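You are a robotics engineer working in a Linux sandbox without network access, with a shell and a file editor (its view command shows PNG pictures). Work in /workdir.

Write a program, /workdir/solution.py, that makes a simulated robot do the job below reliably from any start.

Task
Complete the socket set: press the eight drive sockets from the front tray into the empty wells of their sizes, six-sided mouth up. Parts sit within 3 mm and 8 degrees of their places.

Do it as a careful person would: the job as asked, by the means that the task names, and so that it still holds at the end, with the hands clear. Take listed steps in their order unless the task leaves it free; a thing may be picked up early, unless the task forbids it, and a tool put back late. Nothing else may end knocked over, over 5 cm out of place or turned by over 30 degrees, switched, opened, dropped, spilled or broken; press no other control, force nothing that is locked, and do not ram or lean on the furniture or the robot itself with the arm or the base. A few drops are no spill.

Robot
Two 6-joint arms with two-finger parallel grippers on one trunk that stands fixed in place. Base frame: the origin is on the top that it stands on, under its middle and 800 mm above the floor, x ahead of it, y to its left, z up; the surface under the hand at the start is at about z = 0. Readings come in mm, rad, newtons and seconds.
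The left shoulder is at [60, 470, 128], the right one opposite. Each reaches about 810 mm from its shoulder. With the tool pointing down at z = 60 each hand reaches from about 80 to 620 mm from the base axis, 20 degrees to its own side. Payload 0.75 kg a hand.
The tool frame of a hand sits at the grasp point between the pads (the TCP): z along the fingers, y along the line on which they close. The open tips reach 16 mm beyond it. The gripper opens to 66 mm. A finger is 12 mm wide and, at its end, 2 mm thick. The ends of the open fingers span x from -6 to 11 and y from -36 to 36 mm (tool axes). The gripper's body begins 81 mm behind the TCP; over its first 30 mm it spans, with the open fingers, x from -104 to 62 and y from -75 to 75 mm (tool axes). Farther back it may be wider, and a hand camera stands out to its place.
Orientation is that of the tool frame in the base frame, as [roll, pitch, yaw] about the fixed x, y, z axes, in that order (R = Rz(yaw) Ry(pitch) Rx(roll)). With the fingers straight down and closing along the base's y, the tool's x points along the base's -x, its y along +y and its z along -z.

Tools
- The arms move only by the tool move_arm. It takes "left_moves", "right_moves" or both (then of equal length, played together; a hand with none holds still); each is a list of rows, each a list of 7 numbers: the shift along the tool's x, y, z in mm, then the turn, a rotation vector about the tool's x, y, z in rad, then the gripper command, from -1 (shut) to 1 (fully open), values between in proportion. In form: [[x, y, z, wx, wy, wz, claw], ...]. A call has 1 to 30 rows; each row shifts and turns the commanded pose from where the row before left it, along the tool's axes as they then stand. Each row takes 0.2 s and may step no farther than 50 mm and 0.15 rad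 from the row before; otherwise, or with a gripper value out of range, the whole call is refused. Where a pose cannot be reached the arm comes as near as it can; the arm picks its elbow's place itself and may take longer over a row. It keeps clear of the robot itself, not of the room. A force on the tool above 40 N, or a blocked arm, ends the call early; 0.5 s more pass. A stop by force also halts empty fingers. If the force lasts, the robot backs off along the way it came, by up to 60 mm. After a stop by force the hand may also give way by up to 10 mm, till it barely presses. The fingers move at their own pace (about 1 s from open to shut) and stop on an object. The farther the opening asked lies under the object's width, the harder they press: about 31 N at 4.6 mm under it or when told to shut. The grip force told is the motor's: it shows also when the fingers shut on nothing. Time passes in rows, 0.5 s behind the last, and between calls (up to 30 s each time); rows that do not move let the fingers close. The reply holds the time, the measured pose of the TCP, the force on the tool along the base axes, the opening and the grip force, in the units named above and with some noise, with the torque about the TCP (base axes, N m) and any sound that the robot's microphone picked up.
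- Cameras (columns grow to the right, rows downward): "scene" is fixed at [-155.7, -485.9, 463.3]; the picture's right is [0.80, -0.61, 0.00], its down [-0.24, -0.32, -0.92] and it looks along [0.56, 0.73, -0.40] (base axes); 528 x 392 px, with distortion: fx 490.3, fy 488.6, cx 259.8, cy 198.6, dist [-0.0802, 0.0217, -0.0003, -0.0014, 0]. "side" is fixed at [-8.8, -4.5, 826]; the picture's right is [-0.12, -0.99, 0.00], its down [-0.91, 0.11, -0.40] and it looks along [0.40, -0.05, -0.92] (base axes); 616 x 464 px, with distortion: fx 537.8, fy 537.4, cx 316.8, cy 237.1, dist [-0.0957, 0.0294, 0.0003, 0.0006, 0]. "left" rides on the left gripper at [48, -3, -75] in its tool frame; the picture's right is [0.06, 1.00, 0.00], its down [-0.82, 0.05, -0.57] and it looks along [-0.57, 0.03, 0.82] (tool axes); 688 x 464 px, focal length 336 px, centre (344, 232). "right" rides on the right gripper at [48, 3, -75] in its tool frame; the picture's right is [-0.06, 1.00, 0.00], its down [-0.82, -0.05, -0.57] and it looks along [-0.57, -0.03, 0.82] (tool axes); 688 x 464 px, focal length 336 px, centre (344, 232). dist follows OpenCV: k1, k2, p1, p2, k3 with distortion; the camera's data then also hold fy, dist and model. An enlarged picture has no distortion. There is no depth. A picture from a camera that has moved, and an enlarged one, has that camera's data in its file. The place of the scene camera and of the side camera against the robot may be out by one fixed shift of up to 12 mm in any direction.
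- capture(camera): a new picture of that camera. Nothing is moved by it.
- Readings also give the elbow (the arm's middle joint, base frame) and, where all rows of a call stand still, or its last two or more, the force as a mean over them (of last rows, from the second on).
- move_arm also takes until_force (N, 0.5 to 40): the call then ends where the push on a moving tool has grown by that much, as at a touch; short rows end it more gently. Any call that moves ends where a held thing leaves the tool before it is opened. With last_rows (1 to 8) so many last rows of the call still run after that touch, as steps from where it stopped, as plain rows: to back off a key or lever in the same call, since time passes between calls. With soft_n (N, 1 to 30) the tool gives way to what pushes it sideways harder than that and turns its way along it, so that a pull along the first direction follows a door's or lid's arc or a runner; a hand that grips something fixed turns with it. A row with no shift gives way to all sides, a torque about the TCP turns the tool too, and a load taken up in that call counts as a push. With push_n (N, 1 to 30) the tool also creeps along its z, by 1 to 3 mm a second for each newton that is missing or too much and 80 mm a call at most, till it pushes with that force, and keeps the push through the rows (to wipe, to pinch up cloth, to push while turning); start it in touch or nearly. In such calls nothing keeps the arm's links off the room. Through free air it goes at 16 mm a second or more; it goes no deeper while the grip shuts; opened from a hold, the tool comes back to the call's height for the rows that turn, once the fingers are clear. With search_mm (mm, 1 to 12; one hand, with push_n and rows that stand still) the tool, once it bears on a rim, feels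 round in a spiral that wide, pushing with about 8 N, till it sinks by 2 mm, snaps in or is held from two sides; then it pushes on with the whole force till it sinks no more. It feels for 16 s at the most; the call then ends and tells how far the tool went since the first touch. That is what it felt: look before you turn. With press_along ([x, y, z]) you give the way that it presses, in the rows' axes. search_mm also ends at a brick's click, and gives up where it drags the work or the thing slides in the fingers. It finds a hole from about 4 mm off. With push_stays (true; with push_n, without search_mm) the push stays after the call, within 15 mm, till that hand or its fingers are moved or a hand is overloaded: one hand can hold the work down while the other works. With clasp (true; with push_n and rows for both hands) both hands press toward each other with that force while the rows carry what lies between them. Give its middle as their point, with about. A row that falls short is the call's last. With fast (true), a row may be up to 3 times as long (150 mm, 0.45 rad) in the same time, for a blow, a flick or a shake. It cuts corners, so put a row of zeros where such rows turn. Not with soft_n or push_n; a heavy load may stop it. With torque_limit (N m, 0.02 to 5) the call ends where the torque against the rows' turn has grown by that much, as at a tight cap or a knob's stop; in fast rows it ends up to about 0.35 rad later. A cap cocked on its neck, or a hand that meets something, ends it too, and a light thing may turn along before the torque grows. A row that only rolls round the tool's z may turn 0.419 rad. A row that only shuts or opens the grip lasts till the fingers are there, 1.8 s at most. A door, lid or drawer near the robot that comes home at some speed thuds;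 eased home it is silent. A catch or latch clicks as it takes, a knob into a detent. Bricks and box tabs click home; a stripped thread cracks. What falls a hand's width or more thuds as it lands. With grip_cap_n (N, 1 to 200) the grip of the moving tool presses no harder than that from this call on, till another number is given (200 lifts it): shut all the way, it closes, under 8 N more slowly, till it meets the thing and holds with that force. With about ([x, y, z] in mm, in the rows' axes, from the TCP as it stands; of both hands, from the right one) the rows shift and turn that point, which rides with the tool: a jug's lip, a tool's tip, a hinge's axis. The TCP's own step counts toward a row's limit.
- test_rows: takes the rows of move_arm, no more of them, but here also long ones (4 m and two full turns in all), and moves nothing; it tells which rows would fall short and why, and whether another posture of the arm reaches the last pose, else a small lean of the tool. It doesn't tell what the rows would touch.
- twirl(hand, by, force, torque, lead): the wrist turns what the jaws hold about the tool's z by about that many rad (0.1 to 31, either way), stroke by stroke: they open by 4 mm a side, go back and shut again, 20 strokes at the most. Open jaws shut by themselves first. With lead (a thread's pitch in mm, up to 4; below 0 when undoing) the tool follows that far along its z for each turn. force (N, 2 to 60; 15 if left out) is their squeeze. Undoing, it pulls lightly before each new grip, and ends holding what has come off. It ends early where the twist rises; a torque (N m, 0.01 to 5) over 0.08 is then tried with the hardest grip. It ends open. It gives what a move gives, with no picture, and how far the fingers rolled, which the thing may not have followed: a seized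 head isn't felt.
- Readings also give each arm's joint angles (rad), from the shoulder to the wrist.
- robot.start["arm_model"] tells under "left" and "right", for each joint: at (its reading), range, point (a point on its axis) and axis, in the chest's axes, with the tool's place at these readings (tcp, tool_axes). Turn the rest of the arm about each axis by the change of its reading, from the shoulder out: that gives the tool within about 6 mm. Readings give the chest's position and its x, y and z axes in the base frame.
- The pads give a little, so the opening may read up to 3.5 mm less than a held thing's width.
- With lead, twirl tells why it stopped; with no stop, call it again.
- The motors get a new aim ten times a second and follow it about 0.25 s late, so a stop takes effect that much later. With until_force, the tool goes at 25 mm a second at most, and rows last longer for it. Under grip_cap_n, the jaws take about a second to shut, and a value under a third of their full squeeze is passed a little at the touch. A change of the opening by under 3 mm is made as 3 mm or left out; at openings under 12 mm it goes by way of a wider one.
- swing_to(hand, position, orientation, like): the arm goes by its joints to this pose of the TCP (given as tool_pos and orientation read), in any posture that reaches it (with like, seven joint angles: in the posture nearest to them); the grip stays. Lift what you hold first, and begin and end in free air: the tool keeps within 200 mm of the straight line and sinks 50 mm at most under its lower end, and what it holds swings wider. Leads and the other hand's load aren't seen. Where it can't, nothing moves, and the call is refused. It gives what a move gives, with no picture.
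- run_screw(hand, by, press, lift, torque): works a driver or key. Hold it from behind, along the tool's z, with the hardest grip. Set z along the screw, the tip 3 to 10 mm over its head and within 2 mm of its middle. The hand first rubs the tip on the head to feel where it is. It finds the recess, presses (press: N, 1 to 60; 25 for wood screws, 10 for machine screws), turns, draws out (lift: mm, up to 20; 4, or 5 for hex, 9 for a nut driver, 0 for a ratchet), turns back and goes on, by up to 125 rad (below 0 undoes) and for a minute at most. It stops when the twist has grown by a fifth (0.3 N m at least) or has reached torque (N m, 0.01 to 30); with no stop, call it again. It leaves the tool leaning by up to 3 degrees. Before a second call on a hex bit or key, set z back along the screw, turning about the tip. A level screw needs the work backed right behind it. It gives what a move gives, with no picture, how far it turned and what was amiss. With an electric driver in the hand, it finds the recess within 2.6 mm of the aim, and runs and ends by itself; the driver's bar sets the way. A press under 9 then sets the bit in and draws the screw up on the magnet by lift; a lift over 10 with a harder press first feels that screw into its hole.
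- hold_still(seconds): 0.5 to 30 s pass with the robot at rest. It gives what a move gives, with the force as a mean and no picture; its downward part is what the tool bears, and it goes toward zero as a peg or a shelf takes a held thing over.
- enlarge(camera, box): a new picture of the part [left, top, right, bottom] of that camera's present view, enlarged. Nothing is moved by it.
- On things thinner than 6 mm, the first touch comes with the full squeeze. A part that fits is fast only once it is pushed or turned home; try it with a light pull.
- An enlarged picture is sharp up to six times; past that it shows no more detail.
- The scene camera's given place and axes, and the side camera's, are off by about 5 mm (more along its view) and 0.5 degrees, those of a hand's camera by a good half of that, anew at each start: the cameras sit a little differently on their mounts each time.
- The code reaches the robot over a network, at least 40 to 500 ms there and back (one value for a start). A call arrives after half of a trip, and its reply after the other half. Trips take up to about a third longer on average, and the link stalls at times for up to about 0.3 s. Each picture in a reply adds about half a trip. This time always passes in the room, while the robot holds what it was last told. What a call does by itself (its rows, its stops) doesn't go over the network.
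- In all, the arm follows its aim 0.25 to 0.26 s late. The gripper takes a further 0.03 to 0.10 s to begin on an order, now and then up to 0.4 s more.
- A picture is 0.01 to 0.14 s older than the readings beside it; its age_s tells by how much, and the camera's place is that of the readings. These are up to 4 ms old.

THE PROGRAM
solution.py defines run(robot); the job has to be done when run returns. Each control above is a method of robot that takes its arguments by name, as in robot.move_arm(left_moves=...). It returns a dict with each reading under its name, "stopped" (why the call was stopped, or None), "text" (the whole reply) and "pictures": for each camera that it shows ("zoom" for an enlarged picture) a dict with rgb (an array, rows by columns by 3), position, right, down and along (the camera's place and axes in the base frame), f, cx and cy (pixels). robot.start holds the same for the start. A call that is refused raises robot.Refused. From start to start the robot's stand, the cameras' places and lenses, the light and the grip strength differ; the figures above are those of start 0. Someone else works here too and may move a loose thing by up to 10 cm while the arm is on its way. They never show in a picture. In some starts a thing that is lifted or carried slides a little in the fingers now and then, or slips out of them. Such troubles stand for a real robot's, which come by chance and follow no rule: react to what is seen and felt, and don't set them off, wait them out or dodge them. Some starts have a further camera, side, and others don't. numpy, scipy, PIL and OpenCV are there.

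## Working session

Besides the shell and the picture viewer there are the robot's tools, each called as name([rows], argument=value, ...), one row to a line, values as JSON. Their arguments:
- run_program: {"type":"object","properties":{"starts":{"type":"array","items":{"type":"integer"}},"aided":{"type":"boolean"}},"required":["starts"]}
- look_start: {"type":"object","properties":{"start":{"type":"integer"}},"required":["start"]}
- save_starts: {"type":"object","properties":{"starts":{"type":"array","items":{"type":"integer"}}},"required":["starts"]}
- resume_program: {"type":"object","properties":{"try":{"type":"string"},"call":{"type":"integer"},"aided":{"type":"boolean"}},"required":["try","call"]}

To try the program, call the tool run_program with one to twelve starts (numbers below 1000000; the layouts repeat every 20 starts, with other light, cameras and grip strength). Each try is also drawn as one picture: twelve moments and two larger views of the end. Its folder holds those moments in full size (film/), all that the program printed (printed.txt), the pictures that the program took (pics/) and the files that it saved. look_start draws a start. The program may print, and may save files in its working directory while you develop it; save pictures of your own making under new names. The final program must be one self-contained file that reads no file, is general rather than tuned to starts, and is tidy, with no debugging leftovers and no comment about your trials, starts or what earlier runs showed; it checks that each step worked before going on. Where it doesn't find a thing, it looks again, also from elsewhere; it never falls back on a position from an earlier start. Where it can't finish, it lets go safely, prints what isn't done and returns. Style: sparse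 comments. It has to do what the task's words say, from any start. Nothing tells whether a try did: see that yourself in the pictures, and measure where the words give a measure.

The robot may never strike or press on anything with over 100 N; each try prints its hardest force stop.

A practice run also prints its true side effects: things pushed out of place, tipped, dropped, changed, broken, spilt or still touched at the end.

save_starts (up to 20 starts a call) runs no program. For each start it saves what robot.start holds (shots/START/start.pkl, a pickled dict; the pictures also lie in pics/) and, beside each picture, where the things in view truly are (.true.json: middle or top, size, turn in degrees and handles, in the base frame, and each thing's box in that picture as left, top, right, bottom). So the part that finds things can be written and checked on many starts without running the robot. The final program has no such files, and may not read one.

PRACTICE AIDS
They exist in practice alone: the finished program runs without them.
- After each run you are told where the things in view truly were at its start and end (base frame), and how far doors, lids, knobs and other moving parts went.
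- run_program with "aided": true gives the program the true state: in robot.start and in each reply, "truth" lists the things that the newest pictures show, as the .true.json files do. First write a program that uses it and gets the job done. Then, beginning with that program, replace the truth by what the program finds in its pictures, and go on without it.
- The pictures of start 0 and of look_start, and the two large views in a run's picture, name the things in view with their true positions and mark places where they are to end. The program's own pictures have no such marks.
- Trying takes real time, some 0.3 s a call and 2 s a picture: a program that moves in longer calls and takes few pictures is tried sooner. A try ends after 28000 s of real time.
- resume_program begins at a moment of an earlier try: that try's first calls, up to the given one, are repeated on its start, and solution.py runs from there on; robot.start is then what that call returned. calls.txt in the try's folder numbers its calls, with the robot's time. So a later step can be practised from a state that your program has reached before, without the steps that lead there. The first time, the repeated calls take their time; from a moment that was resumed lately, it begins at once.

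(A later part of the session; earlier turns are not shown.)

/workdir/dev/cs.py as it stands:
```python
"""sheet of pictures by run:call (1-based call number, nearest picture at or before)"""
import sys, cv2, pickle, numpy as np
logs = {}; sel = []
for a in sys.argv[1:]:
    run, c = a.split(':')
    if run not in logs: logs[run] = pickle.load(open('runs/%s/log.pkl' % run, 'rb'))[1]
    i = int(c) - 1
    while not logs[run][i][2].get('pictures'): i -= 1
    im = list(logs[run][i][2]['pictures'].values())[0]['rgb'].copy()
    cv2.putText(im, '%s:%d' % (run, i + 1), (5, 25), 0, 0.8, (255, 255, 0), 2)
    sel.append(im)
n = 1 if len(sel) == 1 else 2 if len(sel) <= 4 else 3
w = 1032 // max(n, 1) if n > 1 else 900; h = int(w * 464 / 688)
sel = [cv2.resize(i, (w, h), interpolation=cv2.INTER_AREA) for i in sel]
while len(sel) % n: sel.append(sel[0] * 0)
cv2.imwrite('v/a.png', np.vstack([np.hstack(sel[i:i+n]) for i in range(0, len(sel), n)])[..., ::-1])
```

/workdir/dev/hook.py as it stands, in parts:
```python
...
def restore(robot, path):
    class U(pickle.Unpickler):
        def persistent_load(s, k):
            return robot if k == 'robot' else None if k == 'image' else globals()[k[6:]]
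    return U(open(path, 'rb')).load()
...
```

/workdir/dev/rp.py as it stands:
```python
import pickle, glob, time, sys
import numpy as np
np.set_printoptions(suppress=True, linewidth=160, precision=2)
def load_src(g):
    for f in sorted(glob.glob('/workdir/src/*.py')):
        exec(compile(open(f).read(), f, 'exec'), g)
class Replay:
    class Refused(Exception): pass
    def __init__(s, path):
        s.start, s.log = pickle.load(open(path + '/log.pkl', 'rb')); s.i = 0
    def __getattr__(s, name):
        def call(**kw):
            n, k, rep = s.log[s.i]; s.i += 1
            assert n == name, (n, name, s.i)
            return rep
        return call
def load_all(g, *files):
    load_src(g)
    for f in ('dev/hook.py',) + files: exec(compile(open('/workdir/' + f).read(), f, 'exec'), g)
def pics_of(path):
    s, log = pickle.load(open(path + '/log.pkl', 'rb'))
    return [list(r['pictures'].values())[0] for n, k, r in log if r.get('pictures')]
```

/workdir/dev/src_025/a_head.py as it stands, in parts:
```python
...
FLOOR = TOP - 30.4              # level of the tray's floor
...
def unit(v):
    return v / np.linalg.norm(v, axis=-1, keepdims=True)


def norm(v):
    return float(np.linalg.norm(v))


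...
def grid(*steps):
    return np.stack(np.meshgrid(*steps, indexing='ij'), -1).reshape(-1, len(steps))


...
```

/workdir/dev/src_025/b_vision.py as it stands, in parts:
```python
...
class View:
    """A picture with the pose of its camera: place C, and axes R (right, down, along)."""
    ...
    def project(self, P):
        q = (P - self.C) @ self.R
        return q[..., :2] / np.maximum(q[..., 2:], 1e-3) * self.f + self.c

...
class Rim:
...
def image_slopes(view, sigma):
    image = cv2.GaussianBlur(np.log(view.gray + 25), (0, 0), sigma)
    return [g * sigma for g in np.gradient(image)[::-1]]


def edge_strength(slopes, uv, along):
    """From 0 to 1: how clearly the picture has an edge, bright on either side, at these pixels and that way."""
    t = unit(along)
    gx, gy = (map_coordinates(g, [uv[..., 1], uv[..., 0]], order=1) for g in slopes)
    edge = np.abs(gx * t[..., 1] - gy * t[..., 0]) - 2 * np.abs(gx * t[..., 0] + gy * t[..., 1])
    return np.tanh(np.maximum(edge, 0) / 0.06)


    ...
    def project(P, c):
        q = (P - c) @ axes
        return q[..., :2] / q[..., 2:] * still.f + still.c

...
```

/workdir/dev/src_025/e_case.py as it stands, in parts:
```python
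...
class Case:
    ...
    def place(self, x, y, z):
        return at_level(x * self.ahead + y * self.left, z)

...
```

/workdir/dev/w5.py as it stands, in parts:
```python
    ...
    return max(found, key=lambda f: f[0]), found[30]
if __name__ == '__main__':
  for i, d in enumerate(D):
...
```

resume_program(try="026_start13", call=249, aided=true)

```text
start 13: the program ran to its end; ended at 515 s after 73 calls; force stops 0; side effects: none; picture: runs/027_start13/film.png
truly, at the start (base frame, mm): three-eighths drive socket middle [261.0, 108.0, 23.0], turned -90.0 degrees; three-eighths drive socket middle [260.0, -64.0, 23.0], turned -90.0 degrees; three-eighths drive socket middle [260.0, 22.0, 23.0], turned 83.0 degrees; three-eighths drive socket middle [279.0, 151.0, 21.0], turned 83.0 degrees; three-eighths drive socket middle [260.0, -150.0, 21.0], turned 78.0 degrees; three-eighths drive socket middle [278.0, -21.0, 21.0], turned 87.0 degrees; quarter drive socket middle [279.0, 65.0, 20.0], turned 80.0 degrees; quarter drive socket middle [270.0, -116.0, 20.0], turned -9.0 degrees; small ratchet reversing lever middle [351.0, 144.0, 36.0], turned to -24.0 degrees (shut -24.0, open 24.0); small ratchet release button middle [352.0, 163.0, 36.0], slid to -0.0 (shut 0.0, open 2.0); small ratchet middle [352.0, 102.0, 30.0], turned -90.0 degrees; nylon pouch middle [383.0, -106.0, 28.0]; large ratchet reversing lever middle [419.0, 142.0, 36.0], turned to -24.0 degrees (shut -24.0, open 24.0); large ratchet release button middle [421.0, 166.0, 36.0], slid to -0.0 (shut 0.0, open 2.0); spinner handle middle [385.0, 93.0, 24.0], turned -102.0 degrees; large ratchet middle [420.0, 81.0, 28.0], turned -90.0 degrees
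truly, at the end (base frame, mm): three-eighths drive socket middle [458.0, 29.0, 23.0], turned -123.0 degrees; three-eighths drive socket middle [458.0, 97.0, 23.0], turned -110.0 degrees; three-eighths drive socket middle [255.0, 145.0, 20.0], turned 25.0 degrees; three-eighths drive socket middle [461.0, 174.0, 25.0], turned 44.0 degrees; three-eighths drive socket middle [248.0, -105.0, 17.0], turned 116.0 degrees; three-eighths drive socket middle [438.0, 217.0, 25.0], turned 151.0 degrees; quarter drive socket middle [279.0, 65.0, 20.0], turned 80.0 degrees; quarter drive socket middle [276.0, -35.0, 14.0], turned -15.0 degrees; socket set case middle [328.0, 0.0, 20.0], turned -90.0 degrees; spinner handle middle [385.0, 93.0, 24.0], turned -102.0 degrees; small ratchet middle [352.0, 102.0, 30.0], turned -90.0 degrees; bit clip middle [404.0, -13.0, 22.0], turned -90.0 degrees; small ratchet reversing lever middle [351.0, 144.0, 36.0], turned to -24.0 degrees (shut -24.0, open 24.0); large ratchet middle [420.0, 81.0, 28.0], turned -90.0 degrees; small ratchet release button middle [352.0, 163.0, 36.0], slid to -0.0 (shut 0.0, open 2.0); nylon pouch middle [383.0, -106.0, 28.0]
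truly, parts that move: small ratchet reversing lever turns from -24 (shut) to 24 (open) degrees: -24 at the start, -24 to -24 on the way, -24 at the end; small ratchet release button slides from 0 (shut) to 2 (open) mm: -0 at the start, -0 to -0 on the way, -0 at the end; large ratchet reversing lever turns from -24 (shut) to 24 (open) degrees: -24 at the start, -24 to -24 on the way, -24 at the end; large ratchet release button slides from 0 (shut) to 2 (open) mm: -0 at the start, -0 to -0 on the way, -0 at the end
```

```bash
cd /workdir && grep '^view\|kept\|^\[' runs/027_start13/trace.txt | cut -c1-900; ls runs/027_start13/*.pkl; python dev/cs.py 027_start13:56 027_start13:57 027_start13:60 027_start13:63 027_start13:67 027_start13:73
```

```text
view 57 16 [-0.08  0.1  -0.06 -0.   -0.   -0.  ]
view 60 13 [-0.04  0.2  -0.14 -0.   -0.   -0.  ]
view 63 10 [ 0.03  0.07 -0.03 -0.   -0.    0.  ]
view 67 16 [-0.1   0.02 -0.07  0.   -0.   -0.  ]
view 70 13 [-0.02  0.04  0.18 -0.   -0.   -0.  ]
view 73 11 [-0.04 -0.12  0.12 -0.    0.    0.  ]
kept lying at call 73
[([255.0, 145.0, 20.0], 92, [24.0, 24.0, 30.0], {'name': 'three-eighths drive socket', 'centre': [255.0, 145.0, 20.0], 'size': [24.0, 24.0, 30.0], 'yaw': 25.0, 'tilt': 92, 'foot_top_z': [2.0, 37.0]}), ([248.0, -105.0, 17.0], 91, [19.0, 19.0, 27.0], {'name': 'three-eighths drive socket', 'centre': [248.0, -105.0, 17.0], 'size': [19.0, 19.0, 27.0], 'yaw': 116.0, 'tilt': 91, 'foot_top_z': [4.0, 31.0]}), ([276.0, -35.0, 14.0], 90, [12.0, 12.0, 25.0], {'name': 'quarter drive socket', 'centre': [276.0, -35.0, 14.0], 'size': [12.0, 12.0, 25.0], 'yaw': -15.0, 'tilt': 90, 'foot_top_z': [7.0, 21.0]})]
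runs/027_start13/log.pkl
runs/027_start13/view57.pkl
runs/027_start13/view60.pkl
runs/027_start13/view63.pkl
runs/027_start13/view67.pkl
runs/027_start13/view70.pkl
runs/027_start13/view73.pkl
```

View /workdir/v/a.png

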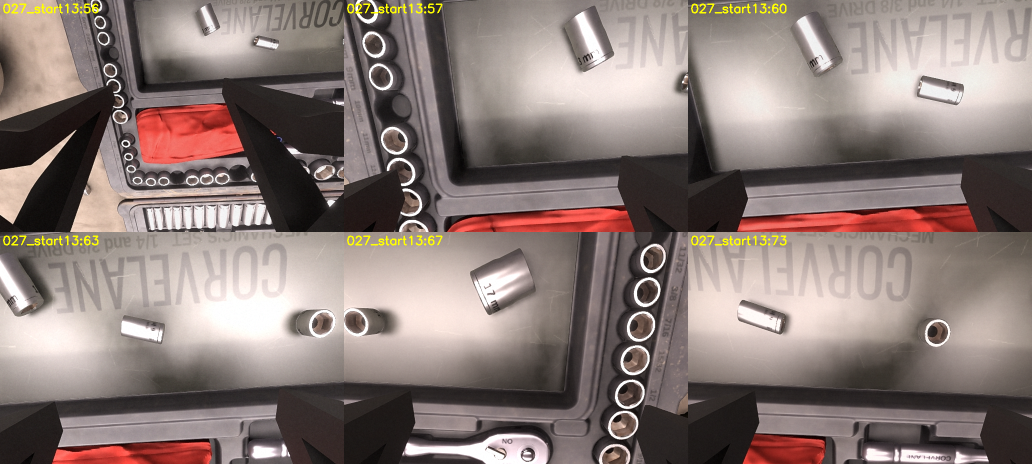

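```bash
cd /workdir && cat > dev/y1.py <<'E'
import sys, cv2
from rp import *
g = globals(); load_all(g)
job = restore(None, 'runs/027_start13/lying.job')
views = []
for f in sorted(glob.glob('runs/027_start13/view*.pkl')):
    gray, f0, c0, C, R, zg, zf, zc = pickle.load(open(f, 'rb'))
    v = View.__new__(View); v.gray, v.f, v.c, v.C, v.R, v.cache = zg, zf, zc, C, R, {}
    views.append(v)
case = job.case
def outline_scores(view, slopes, centres, axis, size):
    radius, length = size
    side = unit(np.cross(view.C - centres, axis))[:, None]
    line = np.linspace(-0.45, 0.45, 8)[:, None] * length * axis
    a = np.linspace(0.35, np.pi - 0.35, 8)[:, None]
    arc = radius * (np.cos(a) * side + np.sin(a) * np.cross(axis, side))
    curves = np.stack([line + radius * side, line - radius * side, arc + length / 2 * axis, arc - length / 2 * axis], 1)
    uv = view.project(centres[:, None, None] + curves)
    return edge_strength(slopes, uv, np.gradient(uv, axis=2)).mean(2)
def best(views, centres, angles, size, blur, gain):
    out = np.zeros((len(angles), len(centres), 4)); n = np.zeros(len(centres))
    for v in views:
        px = v.f / (v.C[2] - FLOOR)
        sl = [s * gain for s in image_slopes(v, max(blur * px, 1))]
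        uv = v.project(centres); m = 0.4 * size[1] * px
        ok = ((uv > m) & (uv < np.array(v.gray.shape[::-1]) - m)).all(1)
        n += ok
        if ok.any():
            for k, a in enumerate(angles):
                out[k, ok] += outline_scores(v, sl, centres[ok], np.array([np.cos(a), np.sin(a), 0]), size)
    out = out / np.maximum(n, 1.5)[:, None]
    return (out + 0.05).prod(2) ** 0.25 - 0.05
if __name__ == '__main__':
  for gain in (1, 0.4):
    for w in job.wells:
        if w.filled: continue
        size = w.takes; t = time.time()
        P = np.array([case.place(case.back - 190 + x, np.mean(case.sides) + y, FLOOR + size[0]) for x, y in grid(np.arange(-44, 45, 2.0), np.arange(-184, 185, 2.0))])
        angles = np.arange(16) * np.pi / 16
        S = best(views, P, angles, size, 1.0, gain)
        s = S.max(0); res = []
        for _ in range(4):
            i = s.argmax(); a = angles[S[:, i].argmax()]
            Q = P[i] + grid(np.arange(-2, 2.1, 0.5), np.arange(-2, 2.1, 0.5), [0.0]); A = a + np.arange(-4, 5) * 0.035
            F = best(views, Q, A, size, 0.4, gain); k, j = np.unravel_index(F.argmax(), F.shape)
            res.append('(%.0f %.0f %.0f) %.2f>%.2f' % (*Q[j][:2], np.degrees(A[k]), s[i], F.max()))
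            s[np.linalg.norm(P - P[i], axis=1) < 20] = 0
        print(gain, (size * [2, 1]).round(1), *res, '%.0fs' % (time.time() - t))
E
python dev/y1.py
```

```text
1 [17.8 27.2] (254 -103 27) 0.45>0.42 (260 149 117) 0.36>0.40 (307 -171 2) 0.23>0.22 (287 -35 79) 0.23>0.17 4s
1 [14.  25.4] (281 -33 75) 0.43>0.32 (252 -101 25) 0.36>0.31 (257 152 109) 0.29>0.23 (260 -38 4) 0.23>0.14 5s
1 [22.5 30.4] (259 147 120) 0.37>0.46 (257 -104 29) 0.28>0.19 (264 -30 167) 0.21>0.15 (322 -171 87) 0.20>0.17 4s
1 [11.5 25.4] (282 -33 75) 0.50>0.69 (251 -100 27) 0.35>0.30 (261 154 119) 0.29>0.25 (261 -38 -8) 0.24>0.14 4s
0.4 [17.8 27.2] (254 -103 27) 0.27>0.25 (260 149 119) 0.23>0.22 (307 -171 2) 0.14>0.13 (303 176 0) 0.14>0.12 4s
0.4 [14.  25.4] (281 -33 75) 0.25>0.20 (252 -101 25) 0.22>0.17 (260 142 28) 0.18>0.13 (283 64 90) 0.15>0.12 5s
0.4 [22.5 30.4] (259 147 120) 0.22>0.26 (257 -104 29) 0.16>0.11 (301 173 0) 0.13>0.10 (289 -36 79) 0.12>0.08 4s
0.4 [11.5 25.4] (282 -33 75) 0.34>0.47 (251 -100 27) 0.23>0.17 (261 142 25) 0.21>0.15 (305 179 0) 0.13>0.11 5s
```

```bash
cd /workdir && cat > dev/y2.py <<'E'
from y1 import *
def curves(view, c, axis, size):
    radius, length = size
    side = unit(np.cross(view.C - c, axis))
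    line = np.linspace(-0.45, 0.45, 8)[:, None] * length * axis
    a = np.linspace(0.35, np.pi - 0.35, 8)[:, None]
    arc = radius * (np.cos(a) * side + np.sin(a) * np.cross(axis, side))
    return view.project(c + np.stack([line + radius * side, line - radius * side, arc + length / 2 * axis, arc - length / 2 * axis]))
tiles = []
for (x, y, a), size in (((254, -103, 27), (9.2, 27.2)), ((259, 147, 120), (11.6, 30.4)), ((282, -33, 75), (5.8, 25.4))):
    c = np.array([x, y, FLOOR + size[0]]); ax = np.array([np.cos(np.radians(a)), np.sin(np.radians(a)), 0])
    for v in views:
        u = v.project(c)
        if (u > 30).all() and u[0] < 660 and len(tiles) < 8:
            M = np.array([[2.2, 0, 125 - 2.2 * u[0]], [0, 2.2, 125 - 2.2 * u[1]]])
            im = cv2.cvtColor(cv2.warpAffine(v.gray, M, (250, 250)).astype(np.uint8), cv2.COLOR_GRAY2BGR)
            for q in curves(v, c, ax, size).reshape(-1, 2): cv2.circle(im, tuple(np.rint((q - u) * 2.2 + 125).astype(int).tolist()), 1, (0, 0, 255), -1)
            tiles.append(im)
while len(tiles) < 8: tiles.append(tiles[0] * 0)
cv2.imwrite('v/a.png', np.vstack([np.hstack(tiles[:4]), np.hstack(tiles[4:])]))
E
python dev/y2.py
```

```text
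(no output)
```

View /workdir/v/a.png

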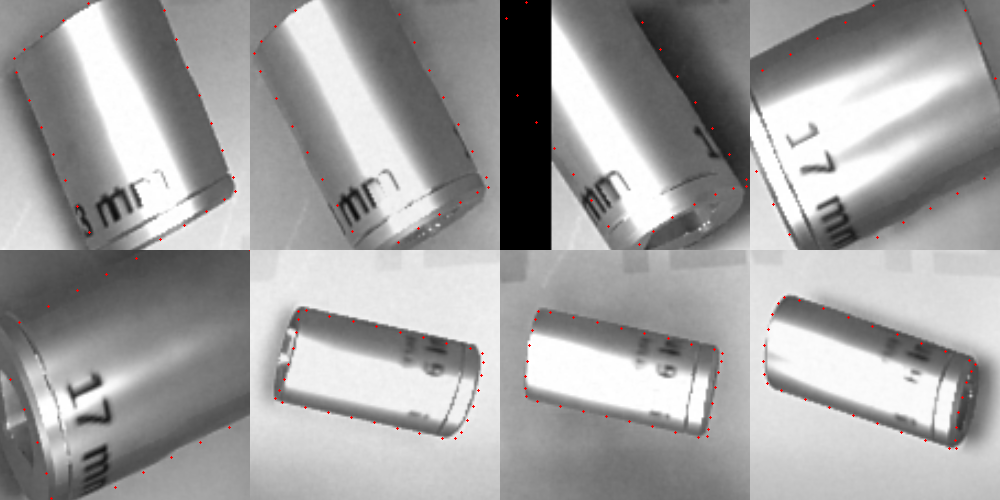

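```bash
cd /workdir && python - <<'E'
import pickle, numpy as np
for run in ('023_start1','023_start2'):
    s,log=pickle.load(open('runs/%s/log.pkl'%run,'rb'))
    for i,(n,k,r) in enumerate(log):
        if r.get('stopped'):
            side='left' if 'left_moves' in k else 'right'
            j=i-1
            while side+'_tool_pos' not in log[j][2]: j-=1
            print(run,i+1,r['stopped'],len(k[side+'_moves']),'rows; from',log[j][2][side+'_tool_pos'],log[j][2]['clock'],'to',r[side+'_tool_pos'],r['clock']); print('   ',r['text'][:260].replace('\n',' | '))
E
for r in runs/026_start*; do awk -v r=$r '/^PICK/{n=0} /calibrate/{match($0,/array\(\[[^]]*\]/); split(substr($0,RSTART+7,RLENGTH-8),a,","); z0=a[3]; n=0} /held/{n++; if(n==1){match($0,/\[[^]]*\]/); split(substr($0,RSTART+1,RLENGTH-2),b," "); d=b[3]-z0; if(d>0.9) printf "%s %.1f; ", substr(r,10), d}}' $r/trace.txt; done
```

```text
023_start1 157 stopped in row 3 (left hand): the held thing left the tool; the commanded pose is now the measured one 3 rows; from [272.5, -74.6, 96.5] 298.9 to [270.3, -74.3, 90.1] 301.0
    clock: 301.0 | left_tool_pos: [270.3, -74.3, 90.1] | left_orientation: [-3.14, 0.162, 1.908] | left_wrist_force: [-2.4, 5.7, -1.0] | left_moment: [-0.04, 0.04, 0.03] | left_grip_width: 0.0 | left_finger_force: 26.1 | left_joint angles: [1.199, 0.771, 0.0, 0.846, 0.007, 1.36
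023_start1 319 stopped in row 10 (right hand): the held thing left the tool; the commanded pose is now the measured one 16 rows; from [260.1, -199.3, 41.3] 542.8 to [343.9, -202.4, 91.5] 546.3
    clock: 546.3 | left_tool_pos: [287.0, 341.9, 218.4] | left_orientation: [-3.117, -0.016, 3.11] | left_wrist_force: [-0.6, 1.0, -0.2] | left_moment: [-0.01, 0.03, -0.02] | left_grip_width: 65.3 | left_finger_force: 0.0 | left_joint angles: [0.492, -0.323, 0.0, 1.937, 0.028, 
023_start2 173 stopped in row 6 (left hand): the held thing left the tool; the commanded pose is now the measured one 18 rows; from [260.0, -66.2, 40.4] 323.0 to [269.0, -59.1, 83.0] 325.9
    clock: 325.9 | left_tool_pos: [269.0, -59.1, 83.0] | left_orientation: [-3.093, 0.012, 1.991] | left_wrist_force: [-3.7, 8.2, -2.2] | left_moment: [-0.05, -0.04, -0.05] | left_grip_width: 0.0 | left_finger_force: 25.3 | left_joint angles: [1.178, 0.86, 0.0, 0.696, 0.049, 1.
start16 2.1; start22 2.9; start30 2.3; 
```

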